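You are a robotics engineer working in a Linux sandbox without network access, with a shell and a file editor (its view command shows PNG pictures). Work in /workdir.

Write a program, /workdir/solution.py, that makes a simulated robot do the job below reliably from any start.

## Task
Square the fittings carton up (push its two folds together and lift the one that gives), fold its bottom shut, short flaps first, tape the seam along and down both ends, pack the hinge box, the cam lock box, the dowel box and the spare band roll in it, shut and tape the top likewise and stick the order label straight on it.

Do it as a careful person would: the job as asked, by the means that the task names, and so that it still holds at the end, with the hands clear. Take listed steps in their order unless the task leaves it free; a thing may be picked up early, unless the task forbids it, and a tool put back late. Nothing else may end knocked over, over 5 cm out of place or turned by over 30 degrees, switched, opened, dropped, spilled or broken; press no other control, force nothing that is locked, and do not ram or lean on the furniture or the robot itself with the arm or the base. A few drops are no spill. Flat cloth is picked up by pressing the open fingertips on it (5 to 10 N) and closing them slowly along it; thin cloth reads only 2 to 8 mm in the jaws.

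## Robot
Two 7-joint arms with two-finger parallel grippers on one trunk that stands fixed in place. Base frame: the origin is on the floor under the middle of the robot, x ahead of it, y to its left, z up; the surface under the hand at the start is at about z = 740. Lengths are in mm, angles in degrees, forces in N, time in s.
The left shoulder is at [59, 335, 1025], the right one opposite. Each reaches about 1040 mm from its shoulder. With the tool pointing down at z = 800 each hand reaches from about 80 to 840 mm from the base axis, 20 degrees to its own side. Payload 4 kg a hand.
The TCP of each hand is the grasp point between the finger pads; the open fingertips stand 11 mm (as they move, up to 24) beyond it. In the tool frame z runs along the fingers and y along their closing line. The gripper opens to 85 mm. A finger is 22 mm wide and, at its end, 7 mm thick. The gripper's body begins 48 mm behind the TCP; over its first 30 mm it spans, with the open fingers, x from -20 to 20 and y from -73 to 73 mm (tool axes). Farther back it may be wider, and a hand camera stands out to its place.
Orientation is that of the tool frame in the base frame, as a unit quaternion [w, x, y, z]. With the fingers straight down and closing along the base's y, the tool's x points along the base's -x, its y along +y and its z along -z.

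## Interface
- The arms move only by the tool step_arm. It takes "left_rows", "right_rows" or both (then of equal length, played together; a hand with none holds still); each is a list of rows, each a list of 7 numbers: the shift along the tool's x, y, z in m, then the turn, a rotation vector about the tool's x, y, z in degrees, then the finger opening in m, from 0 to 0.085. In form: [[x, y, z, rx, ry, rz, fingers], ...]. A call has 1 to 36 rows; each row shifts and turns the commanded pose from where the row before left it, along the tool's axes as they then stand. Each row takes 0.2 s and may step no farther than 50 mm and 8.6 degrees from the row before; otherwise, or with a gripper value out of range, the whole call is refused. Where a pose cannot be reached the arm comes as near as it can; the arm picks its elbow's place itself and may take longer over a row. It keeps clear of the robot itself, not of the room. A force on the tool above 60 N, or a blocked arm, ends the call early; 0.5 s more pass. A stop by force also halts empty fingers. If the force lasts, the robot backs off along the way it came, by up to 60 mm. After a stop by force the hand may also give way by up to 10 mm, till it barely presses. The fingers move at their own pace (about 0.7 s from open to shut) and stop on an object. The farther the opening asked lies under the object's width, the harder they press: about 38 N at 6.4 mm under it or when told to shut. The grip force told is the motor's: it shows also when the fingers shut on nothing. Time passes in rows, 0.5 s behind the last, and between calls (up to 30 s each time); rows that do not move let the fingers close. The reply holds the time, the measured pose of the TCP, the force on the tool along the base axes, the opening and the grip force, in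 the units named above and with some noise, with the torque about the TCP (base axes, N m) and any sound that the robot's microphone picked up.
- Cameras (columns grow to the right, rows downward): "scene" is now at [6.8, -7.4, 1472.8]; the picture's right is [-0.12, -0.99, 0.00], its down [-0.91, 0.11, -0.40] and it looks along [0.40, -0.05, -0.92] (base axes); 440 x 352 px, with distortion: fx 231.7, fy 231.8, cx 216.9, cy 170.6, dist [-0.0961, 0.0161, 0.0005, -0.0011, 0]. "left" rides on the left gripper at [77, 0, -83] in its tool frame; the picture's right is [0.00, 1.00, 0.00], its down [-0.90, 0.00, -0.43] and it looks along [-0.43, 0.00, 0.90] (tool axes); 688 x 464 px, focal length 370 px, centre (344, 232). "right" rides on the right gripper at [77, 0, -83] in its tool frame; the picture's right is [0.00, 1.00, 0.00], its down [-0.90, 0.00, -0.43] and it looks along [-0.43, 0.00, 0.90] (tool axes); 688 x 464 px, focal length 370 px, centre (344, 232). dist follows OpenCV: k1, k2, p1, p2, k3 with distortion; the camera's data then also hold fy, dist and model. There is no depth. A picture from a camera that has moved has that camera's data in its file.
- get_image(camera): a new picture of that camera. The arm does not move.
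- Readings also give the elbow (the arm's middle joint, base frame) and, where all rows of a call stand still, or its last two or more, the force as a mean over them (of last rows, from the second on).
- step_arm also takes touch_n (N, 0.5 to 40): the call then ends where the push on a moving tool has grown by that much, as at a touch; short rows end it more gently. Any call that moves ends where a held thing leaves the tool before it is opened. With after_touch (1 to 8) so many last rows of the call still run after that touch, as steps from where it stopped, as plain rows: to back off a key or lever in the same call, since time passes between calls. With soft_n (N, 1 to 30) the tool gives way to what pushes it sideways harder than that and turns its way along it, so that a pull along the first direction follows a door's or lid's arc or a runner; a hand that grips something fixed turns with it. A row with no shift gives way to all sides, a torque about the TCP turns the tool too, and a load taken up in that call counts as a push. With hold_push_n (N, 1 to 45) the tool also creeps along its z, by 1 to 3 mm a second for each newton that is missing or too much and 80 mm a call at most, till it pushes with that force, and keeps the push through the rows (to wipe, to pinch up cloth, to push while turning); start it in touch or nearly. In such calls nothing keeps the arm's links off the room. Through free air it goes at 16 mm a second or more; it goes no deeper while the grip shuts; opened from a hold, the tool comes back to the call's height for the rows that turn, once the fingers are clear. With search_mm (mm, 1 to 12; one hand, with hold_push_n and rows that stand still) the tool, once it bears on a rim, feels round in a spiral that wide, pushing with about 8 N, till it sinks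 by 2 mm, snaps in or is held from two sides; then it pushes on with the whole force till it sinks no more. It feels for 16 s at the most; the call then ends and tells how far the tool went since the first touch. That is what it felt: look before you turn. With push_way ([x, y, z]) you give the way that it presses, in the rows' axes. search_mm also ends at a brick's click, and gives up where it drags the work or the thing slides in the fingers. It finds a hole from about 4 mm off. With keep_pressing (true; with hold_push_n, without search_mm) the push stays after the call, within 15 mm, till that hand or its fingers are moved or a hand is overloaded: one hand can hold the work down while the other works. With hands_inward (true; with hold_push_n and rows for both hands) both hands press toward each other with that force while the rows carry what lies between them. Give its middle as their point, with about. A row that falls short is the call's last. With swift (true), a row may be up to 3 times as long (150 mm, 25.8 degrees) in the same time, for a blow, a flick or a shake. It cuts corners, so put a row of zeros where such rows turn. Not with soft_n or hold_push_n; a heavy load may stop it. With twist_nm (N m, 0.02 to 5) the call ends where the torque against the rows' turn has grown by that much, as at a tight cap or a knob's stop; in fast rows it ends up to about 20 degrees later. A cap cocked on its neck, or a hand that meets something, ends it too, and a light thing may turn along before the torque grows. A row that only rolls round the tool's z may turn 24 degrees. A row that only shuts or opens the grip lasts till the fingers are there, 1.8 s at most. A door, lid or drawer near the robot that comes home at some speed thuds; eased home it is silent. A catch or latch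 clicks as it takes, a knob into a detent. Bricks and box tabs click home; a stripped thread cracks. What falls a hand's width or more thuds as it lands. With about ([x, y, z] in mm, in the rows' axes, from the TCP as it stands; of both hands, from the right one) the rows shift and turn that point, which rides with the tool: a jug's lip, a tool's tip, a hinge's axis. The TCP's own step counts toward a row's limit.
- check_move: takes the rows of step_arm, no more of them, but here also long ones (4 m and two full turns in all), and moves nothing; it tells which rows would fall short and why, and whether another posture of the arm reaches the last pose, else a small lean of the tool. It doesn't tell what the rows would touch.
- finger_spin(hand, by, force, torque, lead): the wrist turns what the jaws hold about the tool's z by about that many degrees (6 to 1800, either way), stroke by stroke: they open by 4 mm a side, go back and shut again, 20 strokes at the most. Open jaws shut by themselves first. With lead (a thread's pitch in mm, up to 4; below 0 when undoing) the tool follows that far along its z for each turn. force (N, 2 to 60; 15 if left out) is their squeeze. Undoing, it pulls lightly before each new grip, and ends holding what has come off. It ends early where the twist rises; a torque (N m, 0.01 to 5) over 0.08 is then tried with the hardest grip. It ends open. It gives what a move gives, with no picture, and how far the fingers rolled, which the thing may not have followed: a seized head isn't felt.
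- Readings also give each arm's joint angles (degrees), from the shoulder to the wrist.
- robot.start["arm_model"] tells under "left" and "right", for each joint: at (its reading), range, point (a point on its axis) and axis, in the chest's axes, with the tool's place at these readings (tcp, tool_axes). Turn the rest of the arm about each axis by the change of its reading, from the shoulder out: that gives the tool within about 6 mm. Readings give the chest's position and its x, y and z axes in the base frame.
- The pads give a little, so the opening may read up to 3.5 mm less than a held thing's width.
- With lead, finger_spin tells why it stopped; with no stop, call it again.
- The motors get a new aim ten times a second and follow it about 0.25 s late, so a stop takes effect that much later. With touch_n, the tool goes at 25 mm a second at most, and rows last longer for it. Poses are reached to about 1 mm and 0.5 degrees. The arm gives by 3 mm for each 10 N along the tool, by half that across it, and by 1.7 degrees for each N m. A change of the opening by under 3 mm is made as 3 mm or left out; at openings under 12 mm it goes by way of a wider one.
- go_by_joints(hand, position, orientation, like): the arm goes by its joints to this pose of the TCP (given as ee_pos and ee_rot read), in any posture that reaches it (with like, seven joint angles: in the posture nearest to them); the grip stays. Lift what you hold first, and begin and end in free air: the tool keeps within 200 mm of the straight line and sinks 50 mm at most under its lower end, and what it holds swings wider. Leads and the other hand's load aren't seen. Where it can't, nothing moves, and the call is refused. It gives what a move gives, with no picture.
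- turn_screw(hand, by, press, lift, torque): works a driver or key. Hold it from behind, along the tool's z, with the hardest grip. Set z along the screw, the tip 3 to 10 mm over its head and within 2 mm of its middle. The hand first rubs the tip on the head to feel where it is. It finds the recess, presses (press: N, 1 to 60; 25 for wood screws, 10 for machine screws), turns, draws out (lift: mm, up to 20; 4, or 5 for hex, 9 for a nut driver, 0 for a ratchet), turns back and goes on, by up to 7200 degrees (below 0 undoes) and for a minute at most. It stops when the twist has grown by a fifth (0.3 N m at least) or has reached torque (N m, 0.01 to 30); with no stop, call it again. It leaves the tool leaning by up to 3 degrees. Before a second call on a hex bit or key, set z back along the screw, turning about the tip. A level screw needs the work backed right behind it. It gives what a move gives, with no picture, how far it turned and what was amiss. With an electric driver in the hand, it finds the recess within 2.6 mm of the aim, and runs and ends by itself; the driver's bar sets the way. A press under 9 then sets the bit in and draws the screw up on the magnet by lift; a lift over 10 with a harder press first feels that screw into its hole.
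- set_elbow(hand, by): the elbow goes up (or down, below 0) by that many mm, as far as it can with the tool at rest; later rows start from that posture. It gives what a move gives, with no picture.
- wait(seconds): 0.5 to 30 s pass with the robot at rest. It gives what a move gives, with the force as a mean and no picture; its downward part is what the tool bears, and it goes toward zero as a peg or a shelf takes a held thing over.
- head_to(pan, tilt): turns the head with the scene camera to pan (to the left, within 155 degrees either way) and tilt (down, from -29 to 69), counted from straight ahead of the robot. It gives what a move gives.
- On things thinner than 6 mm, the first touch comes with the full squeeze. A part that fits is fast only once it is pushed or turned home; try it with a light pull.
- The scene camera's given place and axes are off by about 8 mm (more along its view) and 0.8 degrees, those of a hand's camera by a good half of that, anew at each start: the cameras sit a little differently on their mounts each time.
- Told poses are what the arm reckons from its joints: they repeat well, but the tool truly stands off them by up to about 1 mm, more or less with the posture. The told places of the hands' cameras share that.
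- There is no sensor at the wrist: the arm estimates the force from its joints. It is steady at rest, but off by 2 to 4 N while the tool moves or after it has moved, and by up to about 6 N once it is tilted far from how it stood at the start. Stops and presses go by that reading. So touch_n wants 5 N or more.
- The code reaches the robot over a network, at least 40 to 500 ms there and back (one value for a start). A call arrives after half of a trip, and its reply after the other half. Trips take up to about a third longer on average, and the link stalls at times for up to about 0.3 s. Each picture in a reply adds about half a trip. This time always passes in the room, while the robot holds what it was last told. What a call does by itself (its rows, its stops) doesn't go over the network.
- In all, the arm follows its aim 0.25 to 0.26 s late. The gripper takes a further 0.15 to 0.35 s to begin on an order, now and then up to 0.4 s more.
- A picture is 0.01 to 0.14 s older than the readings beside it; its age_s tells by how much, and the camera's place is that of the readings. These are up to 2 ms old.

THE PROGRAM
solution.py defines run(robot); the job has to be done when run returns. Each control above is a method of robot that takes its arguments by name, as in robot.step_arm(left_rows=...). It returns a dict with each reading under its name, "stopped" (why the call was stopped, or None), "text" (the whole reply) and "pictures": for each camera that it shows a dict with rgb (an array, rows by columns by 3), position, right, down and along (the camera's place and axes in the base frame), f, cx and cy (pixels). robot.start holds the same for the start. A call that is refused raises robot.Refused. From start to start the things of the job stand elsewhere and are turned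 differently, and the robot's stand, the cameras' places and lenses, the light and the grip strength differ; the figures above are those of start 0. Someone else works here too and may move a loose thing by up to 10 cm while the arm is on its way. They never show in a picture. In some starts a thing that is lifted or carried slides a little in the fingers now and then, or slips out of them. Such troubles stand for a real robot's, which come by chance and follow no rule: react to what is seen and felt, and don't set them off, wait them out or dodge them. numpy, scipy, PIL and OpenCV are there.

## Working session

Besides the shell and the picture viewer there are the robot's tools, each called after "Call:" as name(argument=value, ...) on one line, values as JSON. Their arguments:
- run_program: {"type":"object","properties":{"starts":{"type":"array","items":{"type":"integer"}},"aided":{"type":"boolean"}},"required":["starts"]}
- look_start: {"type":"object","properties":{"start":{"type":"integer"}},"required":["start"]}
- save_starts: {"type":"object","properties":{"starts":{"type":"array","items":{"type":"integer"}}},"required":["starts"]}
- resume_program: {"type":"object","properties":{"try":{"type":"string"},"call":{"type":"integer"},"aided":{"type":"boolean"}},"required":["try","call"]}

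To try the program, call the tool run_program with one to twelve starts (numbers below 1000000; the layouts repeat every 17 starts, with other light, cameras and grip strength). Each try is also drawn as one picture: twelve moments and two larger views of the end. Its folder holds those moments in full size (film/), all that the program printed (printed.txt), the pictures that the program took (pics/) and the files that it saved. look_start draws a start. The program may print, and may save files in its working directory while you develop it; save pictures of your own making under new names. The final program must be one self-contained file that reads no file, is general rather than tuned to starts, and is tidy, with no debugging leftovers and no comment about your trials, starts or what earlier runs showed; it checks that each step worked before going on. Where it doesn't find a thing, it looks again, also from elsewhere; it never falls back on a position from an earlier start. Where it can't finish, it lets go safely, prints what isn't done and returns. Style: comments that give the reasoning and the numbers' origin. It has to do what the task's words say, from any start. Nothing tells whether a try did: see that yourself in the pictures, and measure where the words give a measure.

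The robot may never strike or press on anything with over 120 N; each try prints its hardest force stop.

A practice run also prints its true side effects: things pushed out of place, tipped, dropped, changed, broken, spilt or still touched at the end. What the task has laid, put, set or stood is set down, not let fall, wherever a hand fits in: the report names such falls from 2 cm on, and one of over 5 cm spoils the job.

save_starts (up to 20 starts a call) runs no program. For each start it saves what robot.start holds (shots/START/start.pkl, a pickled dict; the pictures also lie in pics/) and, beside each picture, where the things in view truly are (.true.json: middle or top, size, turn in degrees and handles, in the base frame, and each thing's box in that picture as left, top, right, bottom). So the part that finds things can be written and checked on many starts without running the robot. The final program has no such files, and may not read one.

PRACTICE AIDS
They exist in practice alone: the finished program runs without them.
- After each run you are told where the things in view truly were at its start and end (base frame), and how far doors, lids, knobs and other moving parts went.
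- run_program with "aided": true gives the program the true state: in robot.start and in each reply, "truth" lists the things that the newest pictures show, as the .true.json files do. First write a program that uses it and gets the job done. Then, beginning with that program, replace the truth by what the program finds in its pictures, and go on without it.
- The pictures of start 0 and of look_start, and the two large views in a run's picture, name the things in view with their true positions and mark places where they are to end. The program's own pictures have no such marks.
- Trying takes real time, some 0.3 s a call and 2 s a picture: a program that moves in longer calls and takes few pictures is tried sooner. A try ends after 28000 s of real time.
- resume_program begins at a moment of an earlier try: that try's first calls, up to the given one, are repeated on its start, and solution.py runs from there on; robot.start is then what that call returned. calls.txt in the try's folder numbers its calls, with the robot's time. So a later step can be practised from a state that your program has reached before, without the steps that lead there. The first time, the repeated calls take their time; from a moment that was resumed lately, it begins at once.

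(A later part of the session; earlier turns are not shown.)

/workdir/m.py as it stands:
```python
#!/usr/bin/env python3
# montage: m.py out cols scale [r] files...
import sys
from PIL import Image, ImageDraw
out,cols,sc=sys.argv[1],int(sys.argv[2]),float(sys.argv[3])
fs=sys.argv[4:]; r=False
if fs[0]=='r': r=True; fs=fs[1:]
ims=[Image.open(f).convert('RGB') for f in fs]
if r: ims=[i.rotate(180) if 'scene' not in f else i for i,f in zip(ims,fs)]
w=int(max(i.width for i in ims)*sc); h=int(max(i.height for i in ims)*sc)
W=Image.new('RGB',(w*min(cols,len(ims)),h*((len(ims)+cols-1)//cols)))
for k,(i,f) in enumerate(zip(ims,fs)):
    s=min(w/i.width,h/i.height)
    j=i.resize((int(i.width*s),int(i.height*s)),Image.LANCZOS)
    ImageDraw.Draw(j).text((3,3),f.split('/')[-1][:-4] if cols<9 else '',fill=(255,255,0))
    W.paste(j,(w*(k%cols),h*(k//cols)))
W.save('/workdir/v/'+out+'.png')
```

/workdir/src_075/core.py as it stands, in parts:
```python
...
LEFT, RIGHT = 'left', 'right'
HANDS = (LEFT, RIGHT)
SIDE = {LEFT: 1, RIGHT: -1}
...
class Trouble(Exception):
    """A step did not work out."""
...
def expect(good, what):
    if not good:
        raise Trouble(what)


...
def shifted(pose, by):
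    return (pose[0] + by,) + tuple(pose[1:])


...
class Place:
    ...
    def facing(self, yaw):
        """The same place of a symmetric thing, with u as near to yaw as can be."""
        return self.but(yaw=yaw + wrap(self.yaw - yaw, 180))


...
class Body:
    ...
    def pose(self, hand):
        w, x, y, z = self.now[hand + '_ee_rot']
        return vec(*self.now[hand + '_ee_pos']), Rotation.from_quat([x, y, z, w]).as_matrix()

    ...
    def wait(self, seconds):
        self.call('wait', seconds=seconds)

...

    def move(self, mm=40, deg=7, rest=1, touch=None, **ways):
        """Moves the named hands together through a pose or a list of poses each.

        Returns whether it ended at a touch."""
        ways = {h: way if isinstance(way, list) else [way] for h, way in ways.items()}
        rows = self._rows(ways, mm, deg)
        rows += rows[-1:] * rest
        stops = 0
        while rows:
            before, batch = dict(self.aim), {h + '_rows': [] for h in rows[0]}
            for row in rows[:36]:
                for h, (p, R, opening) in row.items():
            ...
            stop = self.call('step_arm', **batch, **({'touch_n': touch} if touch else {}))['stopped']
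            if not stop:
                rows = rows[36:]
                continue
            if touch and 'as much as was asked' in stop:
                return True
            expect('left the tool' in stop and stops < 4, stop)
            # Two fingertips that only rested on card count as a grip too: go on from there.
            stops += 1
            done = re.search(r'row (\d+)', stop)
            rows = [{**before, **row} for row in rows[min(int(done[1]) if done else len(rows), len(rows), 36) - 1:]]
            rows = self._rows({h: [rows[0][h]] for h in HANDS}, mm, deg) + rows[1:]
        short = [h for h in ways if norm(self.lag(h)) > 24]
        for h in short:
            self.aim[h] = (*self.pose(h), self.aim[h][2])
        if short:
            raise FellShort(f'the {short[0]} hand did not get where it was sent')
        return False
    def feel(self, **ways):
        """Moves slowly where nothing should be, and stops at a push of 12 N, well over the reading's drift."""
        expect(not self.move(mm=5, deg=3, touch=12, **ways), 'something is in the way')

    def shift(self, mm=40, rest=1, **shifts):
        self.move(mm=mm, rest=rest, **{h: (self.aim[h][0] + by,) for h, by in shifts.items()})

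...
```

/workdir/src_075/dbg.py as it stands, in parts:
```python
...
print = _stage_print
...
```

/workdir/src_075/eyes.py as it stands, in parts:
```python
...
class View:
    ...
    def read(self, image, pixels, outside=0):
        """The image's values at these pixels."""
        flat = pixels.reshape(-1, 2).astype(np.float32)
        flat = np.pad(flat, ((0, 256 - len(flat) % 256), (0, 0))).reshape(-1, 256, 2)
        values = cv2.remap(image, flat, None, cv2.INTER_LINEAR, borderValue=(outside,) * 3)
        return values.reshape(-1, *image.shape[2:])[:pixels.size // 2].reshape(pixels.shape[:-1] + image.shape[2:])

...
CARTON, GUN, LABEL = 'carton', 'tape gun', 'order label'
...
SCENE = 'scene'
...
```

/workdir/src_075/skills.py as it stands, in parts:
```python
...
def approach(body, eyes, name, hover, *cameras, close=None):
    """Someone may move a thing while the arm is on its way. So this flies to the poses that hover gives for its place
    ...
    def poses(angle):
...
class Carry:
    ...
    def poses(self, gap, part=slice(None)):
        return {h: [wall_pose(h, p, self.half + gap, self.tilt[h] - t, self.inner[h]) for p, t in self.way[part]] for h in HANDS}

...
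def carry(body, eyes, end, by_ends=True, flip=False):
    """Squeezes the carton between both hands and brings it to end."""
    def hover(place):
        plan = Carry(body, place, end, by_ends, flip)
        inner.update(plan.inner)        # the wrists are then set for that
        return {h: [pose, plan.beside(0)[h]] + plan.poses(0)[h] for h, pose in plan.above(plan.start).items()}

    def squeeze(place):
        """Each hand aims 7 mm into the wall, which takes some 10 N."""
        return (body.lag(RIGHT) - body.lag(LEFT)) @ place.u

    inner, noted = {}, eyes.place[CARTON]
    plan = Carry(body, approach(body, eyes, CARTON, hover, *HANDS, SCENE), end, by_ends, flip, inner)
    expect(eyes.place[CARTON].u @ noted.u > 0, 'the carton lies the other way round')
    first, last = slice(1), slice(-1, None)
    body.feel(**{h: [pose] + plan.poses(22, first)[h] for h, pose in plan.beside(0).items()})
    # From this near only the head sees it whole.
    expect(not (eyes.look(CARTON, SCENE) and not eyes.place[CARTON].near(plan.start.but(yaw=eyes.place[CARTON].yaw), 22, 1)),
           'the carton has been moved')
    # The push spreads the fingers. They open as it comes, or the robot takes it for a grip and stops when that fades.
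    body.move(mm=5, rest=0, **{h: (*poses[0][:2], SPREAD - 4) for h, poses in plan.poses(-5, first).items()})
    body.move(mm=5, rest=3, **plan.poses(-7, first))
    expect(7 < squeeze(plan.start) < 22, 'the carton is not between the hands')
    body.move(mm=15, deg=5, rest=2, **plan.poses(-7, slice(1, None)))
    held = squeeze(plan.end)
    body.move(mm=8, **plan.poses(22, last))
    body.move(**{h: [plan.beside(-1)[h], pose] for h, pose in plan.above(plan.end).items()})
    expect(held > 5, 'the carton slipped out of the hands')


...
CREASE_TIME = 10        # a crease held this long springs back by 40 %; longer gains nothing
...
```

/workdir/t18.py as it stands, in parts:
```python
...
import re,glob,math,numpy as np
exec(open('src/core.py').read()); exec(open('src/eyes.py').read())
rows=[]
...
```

View /workdir/v/a.png

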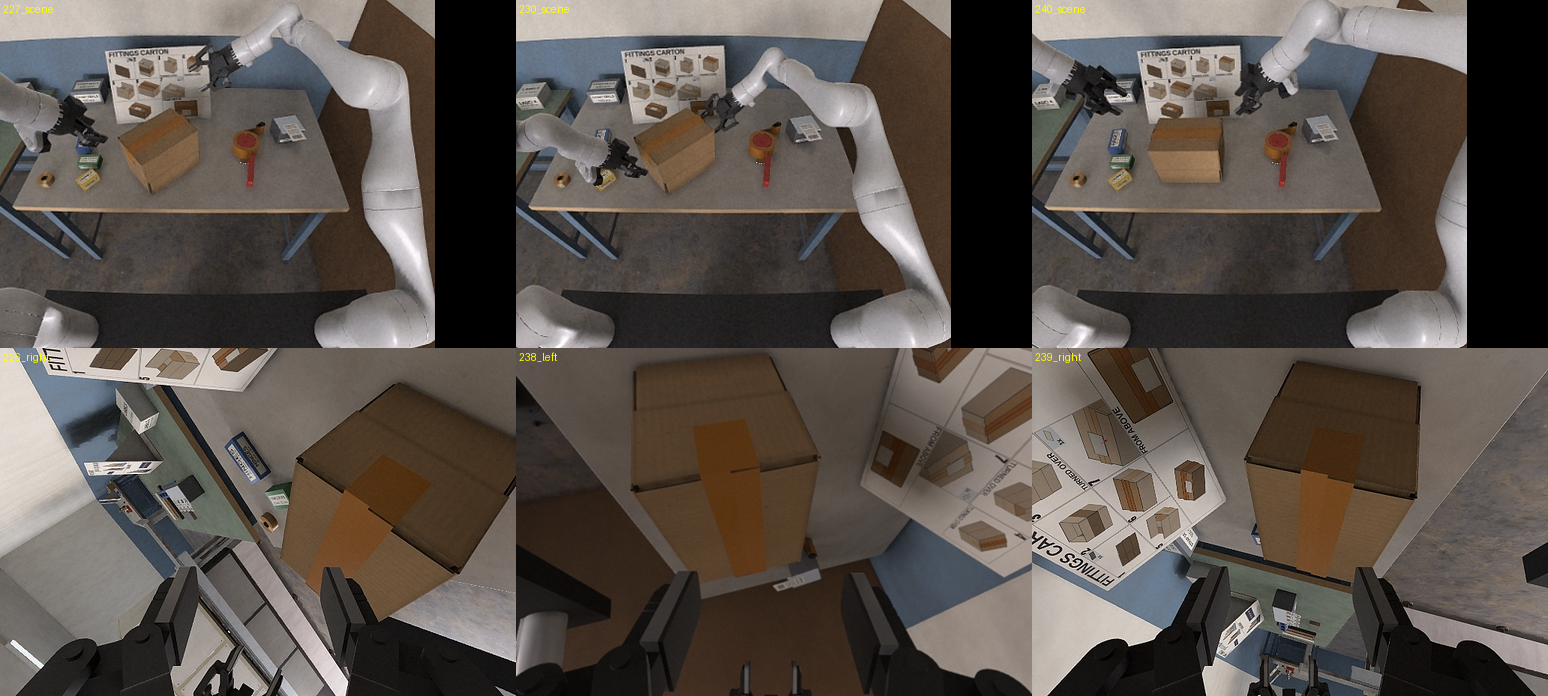

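```bash
cd /workdir/runs/075_start264/pics; ../../../m.py a 3 0.75 252_scene.png 255_scene.png 269_scene.png 251_right.png 267_left.png 268_right.png; cd /workdir; grep -A22 "== 6" runs/076_start264/log.txt | grep -v "^  " | sed 's/| [0-9][^#]*#/#/' | cut -c1-200 | head -14; tail -1 runs/076_start264/log.txt | cut -c1-120; cat runs/075_start264/pics/251_right.json | cut -c1-400 | tr -d ' \n' | cut -c1-300
```

```text
== 6 stand it upright call 222
223 carry:1314  l[616 359 1002] e[0 -1 -0] F[-1 -2 -2] g60/0 r[615 2 1003] e[-0 1 -0] F[-1 -2 3] g60/0 # t603 [-50 46 -56 77 2 63 -79] [0 36 -32 80 -10 42 -102]
227 carry:1317  l[592 337 831] e[1 -0 0] F[3 -4 -1] g60/0 r[591 25 830] e[1 1 -0] F[-1 -0 0] g60/0 # t614 [-76 96 -65 123 32 -17 -26] [17 68 -22 123 2 -85 -78]
228 carry:1317  l[592 333 821] e[1 -1 0] F[1 -5 -0] g60/0 r[591 28 821] e[1 1 0] F[-2 0 -0] g60/0 # t615 [-76 98 -64 123 33 -17 -25] [18 69 -22 122 3 -86 -77]
230 carry:1322  l[593 314 821] e[2 8 0] F[2 6 -0] g56/0 r[593 49 820] e[3 -6 -1] F[-2 -13 2] g57/2 # t618 [-72 96 -62 125 32 -24 -25] [20 69 -23 120 -1 -84 -76]
231 carry:1323  l[595 314 821] e[4 9 0] F[2 9 2] g61/1 r[594 49 820] e[4 -7 -1] F[-1 -12 2] g60/1 # t620 [-72 96 -62 125 32 -25 -25] [20 70 -23 119 -2 -84 -76]
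232 carry:1325  l[622 314 817] e[2 9 1] F[0 11 1] g61/2 r[624 49 817] e[4 -7 1] F[-4 -13 7] g61/3 # t628 [-26 66 -32 56 -2 80 -88] [15 66 -11 50 -28 69 -103]
233 carry:1327  l[621 332 816] e[1 -1 -0] F[1 -1 -2] g60/0 r[622 26 816] e[2 -0 -0] F[-1 2 2] g60/0 # t630 [-27 67 -32 54 -2 82 -86] [12 64 -11 54 -28 68 -100]
234 carry:1328  l[616 358 994] e[0 -1 -0] F[-0 -1 -3] g60/0 r[617 2 994] e[2 1 -0] F[0 1 1] g60/0 # t632 [-45 42 -44 78 -8 63 -71] [9 34 -15 81 -26 44 -90]
== 7 pack it and fold the short top flaps call 234
235 let_go:2396  l[608 377 1088] e[-0 -0 -0] F[1 -3 -1] g60/0 # t635 [-46 38 -45 66 -9 78 -74]
236 let_go:2396  r[609 -18 1088] e[-0 -1 -1] F[-1 -0 2] g60/0 # t637 [9 28 -13 73 -25 57 -95]
237 let_go:2397  l[500 411 1079] e[0 -1 -1] F[1 -2 -2] g60/0 # t642 [-69 14 -68 97 14 58 -1]
238 by_joints:389 J r[610 -17 1088] e[0 0 -1] F[-3 -2 1] g60/0 # t645 [-13 39 -58 71 12 55 -119]
table 434 -496 704 [(np.float64(899.1), np.float64(-11.0)), (np.float64(856.1000000000001), np.float64(419.0))] {'scene'
{"position":[607.5,-109.1,1029.9],"right":[-0.9671,-0.0003,-0.2546],"down":[-0.2178,0.5193,0.8264],"along":[0.1319,0.8546,-0.5022],"f":370.1,"cx":344.0,"cy":232.0,"age_s":0.029}
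```

View /workdir/v/a.png

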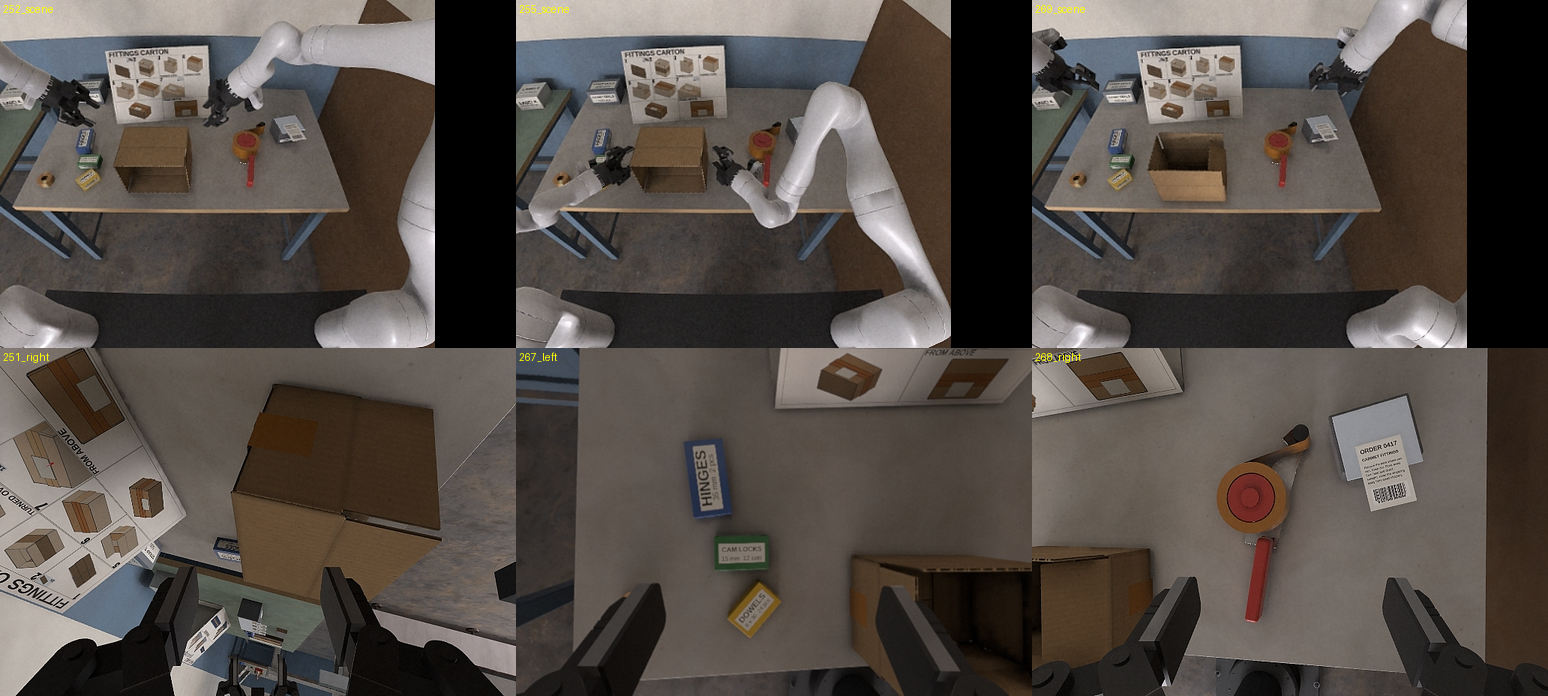

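```bash
cd /workdir && cat > solution.py <<'E'
def run(robot):
    s = robot.start
    print(s['stopped'])
    for k in ('right_ee_pos', 'right_joint angles', 'right_elbow', 'right_wrist_force', 'left_ee_pos', 'left_joint angles'): print(k, s[k])
    robot.get_image(camera='scene'); robot.get_image(camera='right')
E
grep -n "wall" src/eyes.py src/skills.py | grep "\.wall" | cut -c1-200
```

```text
src/eyes.py:499:        self.body.arm[RIGHT].wall = self.right - 145    # the room's wall runs that far from the table
```

Call:
resume_program(try="075_start264", call=226)

```text
start 264: the program ran to its end; ended at 625 s after 2 calls; force stops 0; side effects: pk carton right is still touched; pk carton left is still touched; pk carton right top is still touched; picture: runs/077_start264/film.png
truly, at the start (base frame, mm): fittings carton middle [685.0, 230.0, 742.0], turned -94.0 degrees; hinge box middle [732.0, 509.0, 757.0], turned 8.0 degrees; fittings carton inside top [643.0, 233.0, 818.0], turned -94.0 degrees; cam lock box middle [624.0, 459.0, 755.0], turned -88.0 degrees; dowel box middle [540.0, 439.0, 756.0], turned -41.0 degrees; spare band roll middle [541.0, 608.0, 751.0], turned -155.0 degrees; order label middle [733.0, -338.0, 815.0], turned -76.0 degrees; fittings carton right bottom flap middle [591.0, 51.0, 744.0], turned to -0.0 degrees (shut 90.0, open 0.0); fittings carton back bottom flap middle [589.0, 86.0, 751.0], turned to 0.0 degrees (shut 90.0, open 0.0)
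truly, at the end (base frame, mm): fittings carton middle [636.0, 184.0, 807.0], turned -90.0 degrees; hinge box middle [732.0, 509.0, 757.0], turned 8.0 degrees; cam lock box middle [624.0, 459.0, 755.0], turned -88.0 degrees; dowel box middle [540.0, 439.0, 756.0], turned -41.0 degrees; spare band roll middle [541.0, 608.0, 751.0], turned -155.0 degrees; order label middle [733.0, -338.0, 815.0], turned -76.0 degrees; fittings carton right top flap middle [640.0, 69.0, 919.0], turned to 0.1 degrees (shut 90.0, open 0.0); fittings carton left top flap middle [642.0, 293.0, 921.0], turned to -0.0 degrees (shut 90.0, open 0.0); fittings carton right wall middle [581.0, 70.0, 861.0], turned to 88.2 degrees (shut 90.0, open 0.0); fittings carton left wall middle [583.0, 294.0, 863.0], turned to 88.2 degrees (shut 90.0, open 0.0); fittings carton left bottom flap middle [552.0, 256.0, 831.0], turned to 89.9 degrees (shut 90.0, open 0.0); fittings carton back top flap middle [591.0, 179.0, 977.0], turned to 0.7 degrees (shut 90.0, open 0.0); fittings carton back wall middle [528.0, 180.0, 917.0], turned to 91.8 degrees (shut 90.0, open 0.0); fittings carton front top flap middle [698.0, 183.0, 867.0], turned to -0.3 degrees (shut 90.0, open 0.0); fittings carton back bottom flap middle [521.0, 181.0, 856.0], turned to 90.2 degrees (shut 90.0, open 0.0); fittings carton front bottom flap middle [575.0, 185.0, 801.0], turned to 90.2 degrees (shut 90.0, open 0.0)
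truly, parts that move: fittings carton right bottom flap turns from 90 (shut) to 0 (open) degrees: -0 at the start, -0 to 129.2 on the way, 89.9 at the end; fittings carton back bottom flap turns from 90 (shut) to 0 (open) degrees: 0 at the start, 0 to 90.3 on the way, 90.2 at the end; fittings carton left bottom flap turns from 90 (shut) to 0 (open) degrees: 0 at the start, 0 to 125.2 on the way, 89.9 at the end; fittings carton front bottom flap turns from 90 (shut) to 0 (open) degrees: 0 at the start, 0 to 90.5 on the way, 90.2 at the end; fittings carton left wall turns from 90 (shut) to 0 (open) degrees: 2 at the start, 2 to 135 on the way, 88.2 at the end; fittings carton left top flap turns from 90 (shut) to 0 (open) degrees: 0 at the start, 0 to 0 on the way, -0 at the end; fittings carton back wall turns from 90 (shut) to 0 (open) degrees: 178 at the start, 45 to 178 on the way, 91.8 at the end; fittings carton back top flap turns from 90 (shut) to 0 (open) degrees: 0 at the start, -0.9 to 0.9 on the way, 0.7 at the end
stopped in row 23 (right hand): the held thing left the tool; the commanded pose is now the measured one
right_ee_pos [617.1, 48.0, 926.4]
right_joint angles [18.3, 46.1, -6.1, 68.2, -29.6, 55.2, -95.7]
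right_elbow [349.0, -239.9, 1317.0]
right_wrist_force [-1.0, -2.1, 1.5]
left_ee_pos [616.5, 314.3, 931.6]
left_joint angles [-35.9, 48.1, -40.6, 75.2, -3.2, 64.3, -83.3]
```

```bash
cd /workdir && cp solution_075.bak solution.py; awk '$2>900 && $2<1060' runs/075_start264/calls.txt | awk '{printf "%s:%s:%s ", $1,int($2),substr($4,1,2)}'; echo; ls runs/075_start264/pics/*.png | sed 's/.*\///' | awk -F_ '$1>=345 && $1<=420' | tr '\n' ' '; sed -n '/^def flap_pose/,/^# ---.*taping/p' src/skills.py
```

```text
342:903:st 343:906:st 344:907:wa 345:910:st 346:916:st 347:917:ge 348:917:ge 349:919:st 350:925:st 351:928:st 352:930:st 353:932:st 354:935:st 355:938:st 356:940:st 357:943:st 358:944:ge 359:945:ge 360:945:ge 361:951:st 362:956:st 363:959:st 364:970:wa 365:973:st 366:975:st 367:977:st 368:978:ge 369:979:ge 370:979:ge 371:985:st 372:986:ge 373:987:ge 374:987:ge 375:996:st 376:997:st 377:998:ge 378:1001:st 379:1003:st 380:1006:st 381:1008:st 382:1010:st 383:1015:st 384:1017:st 385:1027:go 386:1030:st 387:1030:ge 388:1031:ge 389:1031:ge 390:1040:st 391:1041:st 392:1042:ge 393:1044:st 394:1046:st 395:1049:st 396:1051:st 397:1053:st 398:1059:st 
351_left.png 354_left.png 360_right.png 361_scene.png 375_left.png 377_left.png 384_right.png 385_scene.png 395_left.png 396_right.png 397_scene.png 405_left.png 406_right.png 407_scene.png 409_left.png 410_right.png 411_scene.png 414_scene.png def flap_pose(hinge, inward, angle, R, radius, gap=0):
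    """Fingertips on the outer face of a flap that is folded inward by angle."""
    along, face = cos(angle) * Z + sin(angle) * inward, sin(angle) * Z - cos(angle) * inward
    corner = 10.5 * abs(R[:, 0] @ face) + 6.5 * abs(R[:, 1] @ face)
    return by_tip(hinge + radius * along + (2.5 + corner + gap) * face, R)


def fold_short_flaps(body, eyes):
    """Folds both at once, as one alone would push the carton away. Creased to 130 degrees,
    just short of the goods, they come to rest near 78."""
    def pose(box, hand, angle, gap=0):
        inward = SIDE[hand] * box.facing(-90).u
        hinge = box.at(z=SHORT_HINGE) - (HALF_LENGTH - 1.5) * inward
        return flap_pose(hinge, inward, angle, frame(leaning(inward, 15), -inward), 55, gap)

    def hover(box):
        return {h: [body.arm[h].within_reach(shifted(pose(box, h, 0, 35), 100 * Z)), pose(box, h, 130)] for h in HANDS}

    box = approach(body, eyes, CARTON, hover, *HANDS, SCENE).facing(-90)
    body.feel(**{h: pose(box, h, 0, 18) for h in HANDS})
    body.move(mm=8, **{h: [pose(box, h, a) for a in range(0, 91, 15)] for h in HANDS})
    stopped = body.move(mm=5, touch=20, **{h: [pose(box, h, a) for a in (105, 118, 130)] for h in HANDS})
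    body.wait(CREASE_TIME)
    body.move(mm=8, **{h: [pose(box, h, a) for a in (115, 100, 85, 62)[2 * stopped:]] for h in HANDS})
    body.shift(**{h: 90 * Z - SIDE[h] * 70 * box.u for h in HANDS})


def fold_long_flaps(body, eyes):
    """A long flap jams on the short ones unless these lie flat, so the left hand holds them down
    for the right flap, which then holds them for the left one."""
    def hinge(box, hand):
        return box.at(-70, SIDE[hand] * (HALF_WIDTH - 1.5), LONG_HINGE)

    def on_edge(box, angle, gap=0):
        """Pressing on the flap's edge pins the light carton, where a push on its face would slide it."""
        w, press = box.w, np.interp(angle, [10, 35], [4.5, 1.5]) - gap
        point = (FLAP - press) * (cos(angle) * Z + sin(angle) * w) + 1.5 * (sin(angle) * Z - cos(angle) * w)
        return by_tip(hinge(box, RIGHT) + point, frame(leaning(w, np.interp(angle, [15, 45], [20, 40])), -w))

    def on_face(box, hand, angle, lean, radius, gap=0):
        inward = -SIDE[hand] * box.w
        return flap_pose(hinge(box, hand), inward, angle, frame(leaning(inward, lean), -box.w), radius, gap)

    def holding(box, height=0):
        return by_tip(box.at(0, 30, LONG_HINGE - 6 + height), frame(leaning(-box.w, 10), -box.w), 85)

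    def hover(box):
        box = box.facing(0)
        return {RIGHT: [shifted(on_edge(box, 0, 70), -80 * box.w), on_edge(box, 0), on_edge(box, 60)],
                LEFT: [body.arm[LEFT].within_reach(shifted(holding(box, 135), 40 * box.w)), holding(box)]}

    box = approach(body, eyes, CARTON, hover, *HANDS, SCENE).facing(0)
    body.move(left=holding(box, 100))
    body.feel(left=holding(box, 35))
    body.move(left=holding(box), mm=8)
    body.move(right=on_edge(box, 0, 20))
    body.move(right=[on_edge(box, a) for a in (0, 5, 10, 15, 20, 27, 35, 45)]
              + [on_face(box, RIGHT, a, 50, r) for a, r in ((60, 60), (75, 52), (90, 45), (101, 45))], mm=5, rest=2)
    expect(norm(body.lag(RIGHT)) < 13, 'the right long flap jams')
    body.move(left=holding(box, 105))
    body.move(left=[shifted(on_face(box, LEFT, 0, 30, 50, 25), 60 * Z), on_face(box, LEFT, 0, 30, 50, 15)])
    body.move(left=[on_face(box, LEFT, a, 30, 50) for a in (0, 15, 30, 45, 60, 75, 90, 99)], mm=8, rest=2)
    expect(norm(body.lag(LEFT)) < 13, 'the left long flap jams')
    body.wait(CREASE_TIME)
    body.shift(mm=10, **{h: 70 * Z + SIDE[h] * 40 * box.w for h in HANDS})
    body.shift(**{h: 50 * Z + SIDE[h] * 70 * box.w for h in HANDS})


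# ---------------------------------------------------------------- taping
```

```bash
cd /workdir/runs/075_start264/pics; ../../../m.py a 3 0.7 384_right.png 395_left.png 396_right.png 407_scene.png 405_left.png 406_right.png; cd /workdir; sed -n '/^def approach/,/^def survey/p' src/skills.py; sed -n '/^def carton_model/,/^# The upper/p' src/eyes.py
```

```text
def approach(body, eyes, name, hover, *cameras, close=None):
    """Someone may move a thing while the arm is on its way. So this flies to the poses that hover gives for its place
    and looks; if there is close, it goes on to those poses and looks again. Returns the place."""
    doubted = False
    for _ in range(4):
        before = eyes.place[name]
        body.fly(**hover(before))
        expect(eyes.look(name, *cameras), f'the {name} is not as expected')
        place, back = eyes.place[name], dict(body.aim)
        if place.near(before, 20, 10):
            if not close:
                return place
            poses = close(place)
            body.move(mm=25, **poses)
            if doubted or eyes.unmoved(name, *cameras):
                return place
            doubted = True
            body.move(**{h: back[h] for h in poses})
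    raise Trouble(f'the {name} does not stay in its place')


def survey(body, eyes):
def carton_model(height, short=0, long=0, other_end_open=True):
    """The squared carton. Its values are how far the corners are off square, and the angles of the short and
    long flaps on top; on its side, that is the end toward the robot."""
    def solids(shear, *angles):
        parts = [block((-HALF_LENGTH, HALF_LENGTH), (-HALF_WIDTH, HALF_WIDTH), (-LONG_HINGE, LONG_HINGE))]
        for end, four in ((1, angles), (-1, [0] * 4 * other_end_open)):
            for out, aside, angle in zip((X, -X, Y, -Y), (Y, Y, X, X), four):
                half, across, hinge = (HALF_LENGTH, HALF_WIDTH, SHORT_HINGE) if out[0] else (HALF_WIDTH, HALF_LENGTH, LONG_HINGE)
                root, way = half * out + end * hinge * Z, end * cos(angle) * Z - sin(angle) * out
                parts.append(np.array([root + r * way + s * (across - 5) * aside for r in (0, FLAP + 1) for s in (-1, 1)]))
        axes = np.array([X, sin(shear) * X + cos(shear) * Y, Z])
        if height == ON_SIDE:
            axes = axes @ np.array([X, Z, -Y])
        return [part @ axes for part in parts]

    spread = [1 if a == 90 else 8 if a > 60 else 4 if a else 3 for a in (short, short, long, long)]
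    period = 360 if height == ON_SIDE and not other_end_open else 180
    angles = short, short, long, long
    # Only tape keeps it square; lying on its side it may sag.
    sagging = [(shear, *angles) for shear in (-12, 12) if height == ON_SIDE and other_end_open]
    kind = HalfShut if (long, other_end_open) == (90, True) or (short, other_end_open) == (0, False) else Model
    return kind('brown', solids, height, period, (0, *angles), (7 if sagging else 3 if other_end_open else .5, *spread), sagging)


# The upper layer of the flat carton: the back wall, and the left wall that rises to it.
```

View /workdir/v/a.png

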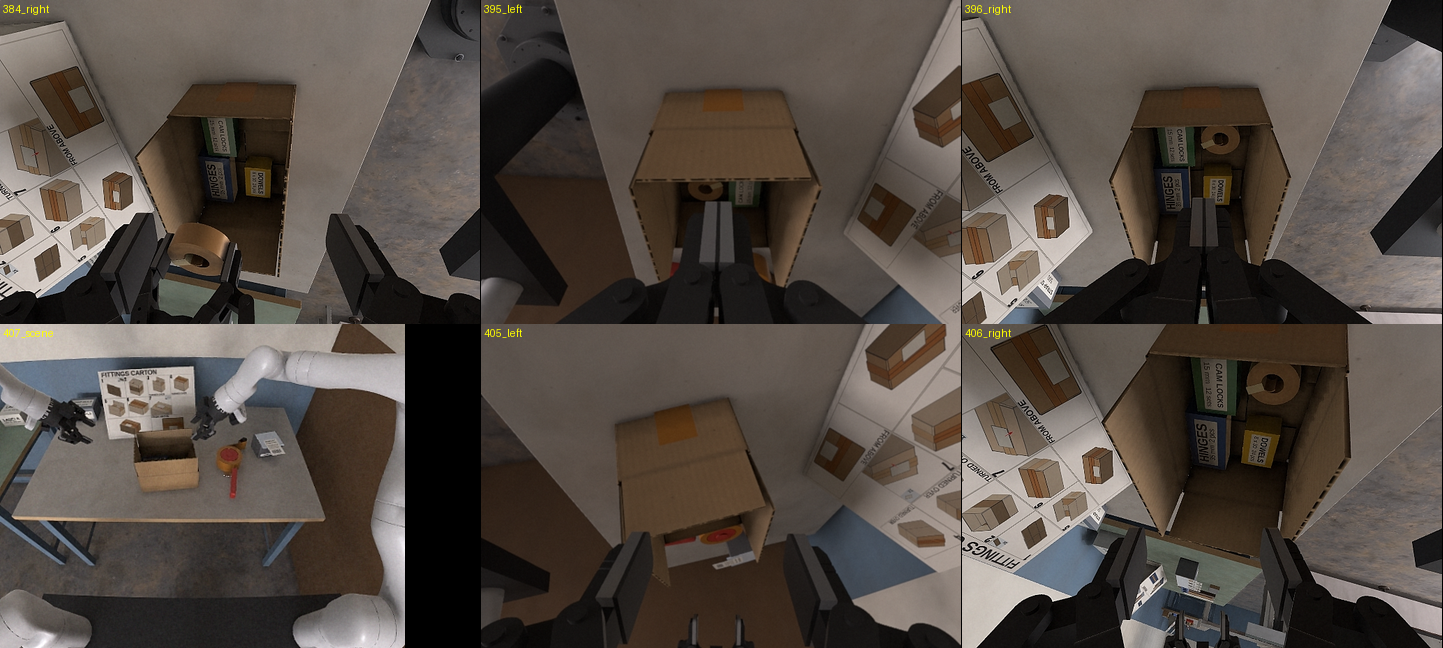

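```bash
cd /workdir && echo "normal displacement in the short fold:"; for f in runs/06[24]_*/log.txt runs/07[34]_*/log.txt; do grep -A12 -E "^== (3|8)" $f | awk '/^==/{n=1} /see carton/&&n{n=0; print}' | grep -o "moved \[[^]]*\]"; done | tr -d '[]' | awk '{a=$3<0?-$3:$3; print a}' | sort -n | uniq -c | tr '\n' ';'; echo; echo "left-the-tool stops in carry:"; cat runs/06[24]_*/log.txt runs/07[34]_*/log.txt | grep "carry:.*left the tool" | awk '{print $2}' | sort | uniq -c
python3 - <<'E'
def sub(f, a, b):
    s = open(f).read(); assert s.count(a) == 1, (f, a, s.count(a)); open(f, 'w').write(s.replace(a, b))
sub('src/core.py', '''    def move(self, mm=40, deg=7, rest=1, touch=None, **ways):
        """Moves the named hands together through a pose or a list of poses each.

        Returns whether it ended at a touch."""''', '''    def move(self, mm=40, deg=7, rest=1, touch=None, wary=None, **ways):
        """Moves the named hands together through a pose or a list of poses each.

        Returns whether it ended at a touch; wary is a touch that counts only once something has left the fingertips."""''')
sub('src/core.py', '''            stops += 1
''', '''            stops, touch = stops + 1, touch or wary
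''')
sub('src/skills.py', '''    body.move(mm=15, deg=5, rest=2, **plan.poses(-7, slice(1, None)))
''', '''    # If it slides on the way, the fingers may get onto a flap and then come down on the rim.
    expect(not body.move(mm=15, deg=5, rest=2, wary=25, **plan.poses(-7, slice(1, None))), 'the carton has slid in the hands')
''')
sub('src/skills.py', '''    box = approach(body, eyes, CARTON, hover, *HANDS, SCENE).facing(-90)
    body.feel(**{h: pose(box, h, 0, 18) for h in HANDS})
    body.move(mm=8, **{h: [pose(box, h, a) for a in range(0, 91, 15)] for h in HANDS})
    stopped = body.move(mm=5, touch=20, **{h: [pose(box, h, a) for a in (105, 118, 130)] for h in HANDS})
    body.wait(CREASE_TIME)
    body.move(mm=8, **{h: [pose(box, h, a) for a in (115, 100, 85, 62)[2 * stopped:]] for h in HANDS})
    body.shift(**{h: 90 * Z - SIDE[h] * 70 * box.u for h in HANDS})
''', '''    def lay_flat(box, *hands):
        body.move(mm=8, **{h: [pose(box, h, a) for a in range(0, 91, 15)] for h in hands})

    def fold(box, backing):
        body.feel(**{h: pose(box, h, 0, 18) for h in HANDS})
        if backing:
            body.feel(**{backing: [shifted(pose(box, backing, 0, gap), -70 * Z) for gap in (18, 1)]})
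            lay_flat(box, *set(HANDS) - {backing})
            body.move(**{backing: pose(box, backing, 0, 18)})
            lay_flat(box, backing)
        else:
            lay_flat(box, *HANDS)
        stopped = body.move(mm=5, touch=20, **{h: [pose(box, h, a) for a in (105, 118, 130)] for h in HANDS})
        body.wait(CREASE_TIME)
        body.move(mm=8, **{h: [pose(box, h, a) for a in (115, 100, 85, 62)[2 * stopped:]] for h in HANDS})
        body.shift(**{h: 90 * Z - SIDE[h] * 70 * box.u for h in HANDS})

    # If one flap was bent in already, the other pushes the carton away and stays up. Then a hand backs the wall.
    box, backing = approach(body, eyes, CARTON, hover, *HANDS, SCENE).facing(-90), None
    for _ in range(3):
        fold(box, backing)
        before, box = box, approach(body, eyes, CARTON, hover, *HANDS, SCENE).facing(-90)
        pushed = (box.middle - before.middle) @ before.u
        if abs(pushed) < 25:
            return
        backing = RIGHT if pushed > 0 else LEFT
    raise Trouble('the carton gives way in place of its short flaps')
''')
E
ls runs/076_start264/state*; ./res.sh 076_start264 234
```

```text
normal displacement in the short fold:
      3 -0;      4 0;     24 1;      8 2;      5 3;      3 4;      2 5;      2 6;      2 8;      3 9;      2 10;
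left-the-tool stops in carry:
      1 carry:1260
      1 carry:1261
      2 carry:1263
      3 carry:1264
     46 carry:1265
     34 carry:1266
      1 carry:1322
      2 carry:1325
     15 carry:1327
runs/076_start264/state0.txt
runs/076_start264/state120.txt
runs/076_start264/state178.txt
runs/076_start264/state222.txt
runs/076_start264/state234.txt
runs/076_start264/state53.txt
runs/076_start264/state66.txt
runs/076_start264/state76.txt
```

Call:
resume_program(try="075_start264", call=233, aided=true)

```text
start 264: the program ran to its end; ended at 1365 s after 264 calls; force stops 0; side effects: none; picture: runs/078_start264/film.png
truly, at the start (base frame, mm): fittings carton middle [685.0, 230.0, 742.0], turned -94.0 degrees; hinge box middle [732.0, 509.0, 757.0], turned 8.0 degrees; fittings carton inside top [643.0, 233.0, 818.0], turned -94.0 degrees; cam lock box middle [624.0, 459.0, 755.0], turned -88.0 degrees; dowel box middle [540.0, 439.0, 756.0], turned -41.0 degrees; spare band roll middle [541.0, 608.0, 751.0], turned -155.0 degrees; order label middle [733.0, -338.0, 815.0], turned -76.0 degrees; fittings carton right bottom flap middle [591.0, 51.0, 744.0], turned to -0.0 degrees (shut 90.0, open 0.0); fittings carton back bottom flap middle [589.0, 86.0, 751.0], turned to 0.0 degrees (shut 90.0, open 0.0)
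truly, at the end (base frame, mm): fittings carton middle [637.0, 234.0, 790.0], turned -15.0 degrees; order label middle [632.0, 201.0, 840.0], turned -106.0 degrees; fittings carton left top flap middle [548.0, 179.0, 834.0], turned to 90.0 degrees (shut 90.0, open 0.0); fittings carton front top flap middle [627.0, 197.0, 838.0], turned to 90.3 degrees (shut 90.0, open 0.0); fittings carton left wall middle [511.0, 188.0, 790.0], turned to 88.3 degrees (shut 90.0, open 0.0); fittings carton back top flap middle [611.0, 121.0, 838.0], turned to 90.2 degrees (shut 90.0, open 0.0); red tape gun middle [664.0, -151.0, 769.0], turned -9.0 degrees; order label dispenser middle [782.0, -326.0, 777.0], turned -76.0 degrees; fittings carton back wall middle [601.0, 85.0, 790.0], turned to 91.7 degrees (shut 90.0, open 0.0)
truly, parts that move: fittings carton right bottom flap turns from 90 (shut) to 0 (open) degrees: -0 at the start, -0 to 89.9 on the way, 89.7 at the end; fittings carton back bottom flap turns from 90 (shut) to 0 (open) degrees: 0 at the start, 0 to 90.2 on the way, 90 at the end; fittings carton right top flap turns from 90 (shut) to 0 (open) degrees: 0 at the start, 0 to 126.2 on the way, 90 at the end; fittings carton left top flap turns from 90 (shut) to 0 (open) degrees: -0 at the start, -0 to 127.7 on the way, 90 at the end; fittings carton left wall turns from 90 (shut) to 0 (open) degrees: 88.2 at the start, 88.2 to 88.3 on the way, 88.3 at the end; fittings carton right wall turns from 90 (shut) to 0 (open) degrees: 88.2 at the start, 88.2 to 88.3 on the way, 88.3 at the end; fittings carton left bottom flap turns from 90 (shut) to 0 (open) degrees: 89.9 at the start, 89.7 to 89.9 on the way, 89.7 at the end; fittings carton back top flap turns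 from 90 (shut) to 0 (open) degrees: 0.7 at the start, 0.5 to 90.5 on the way, 90.2 at the end
The carton is packed, taped and labelled.
```

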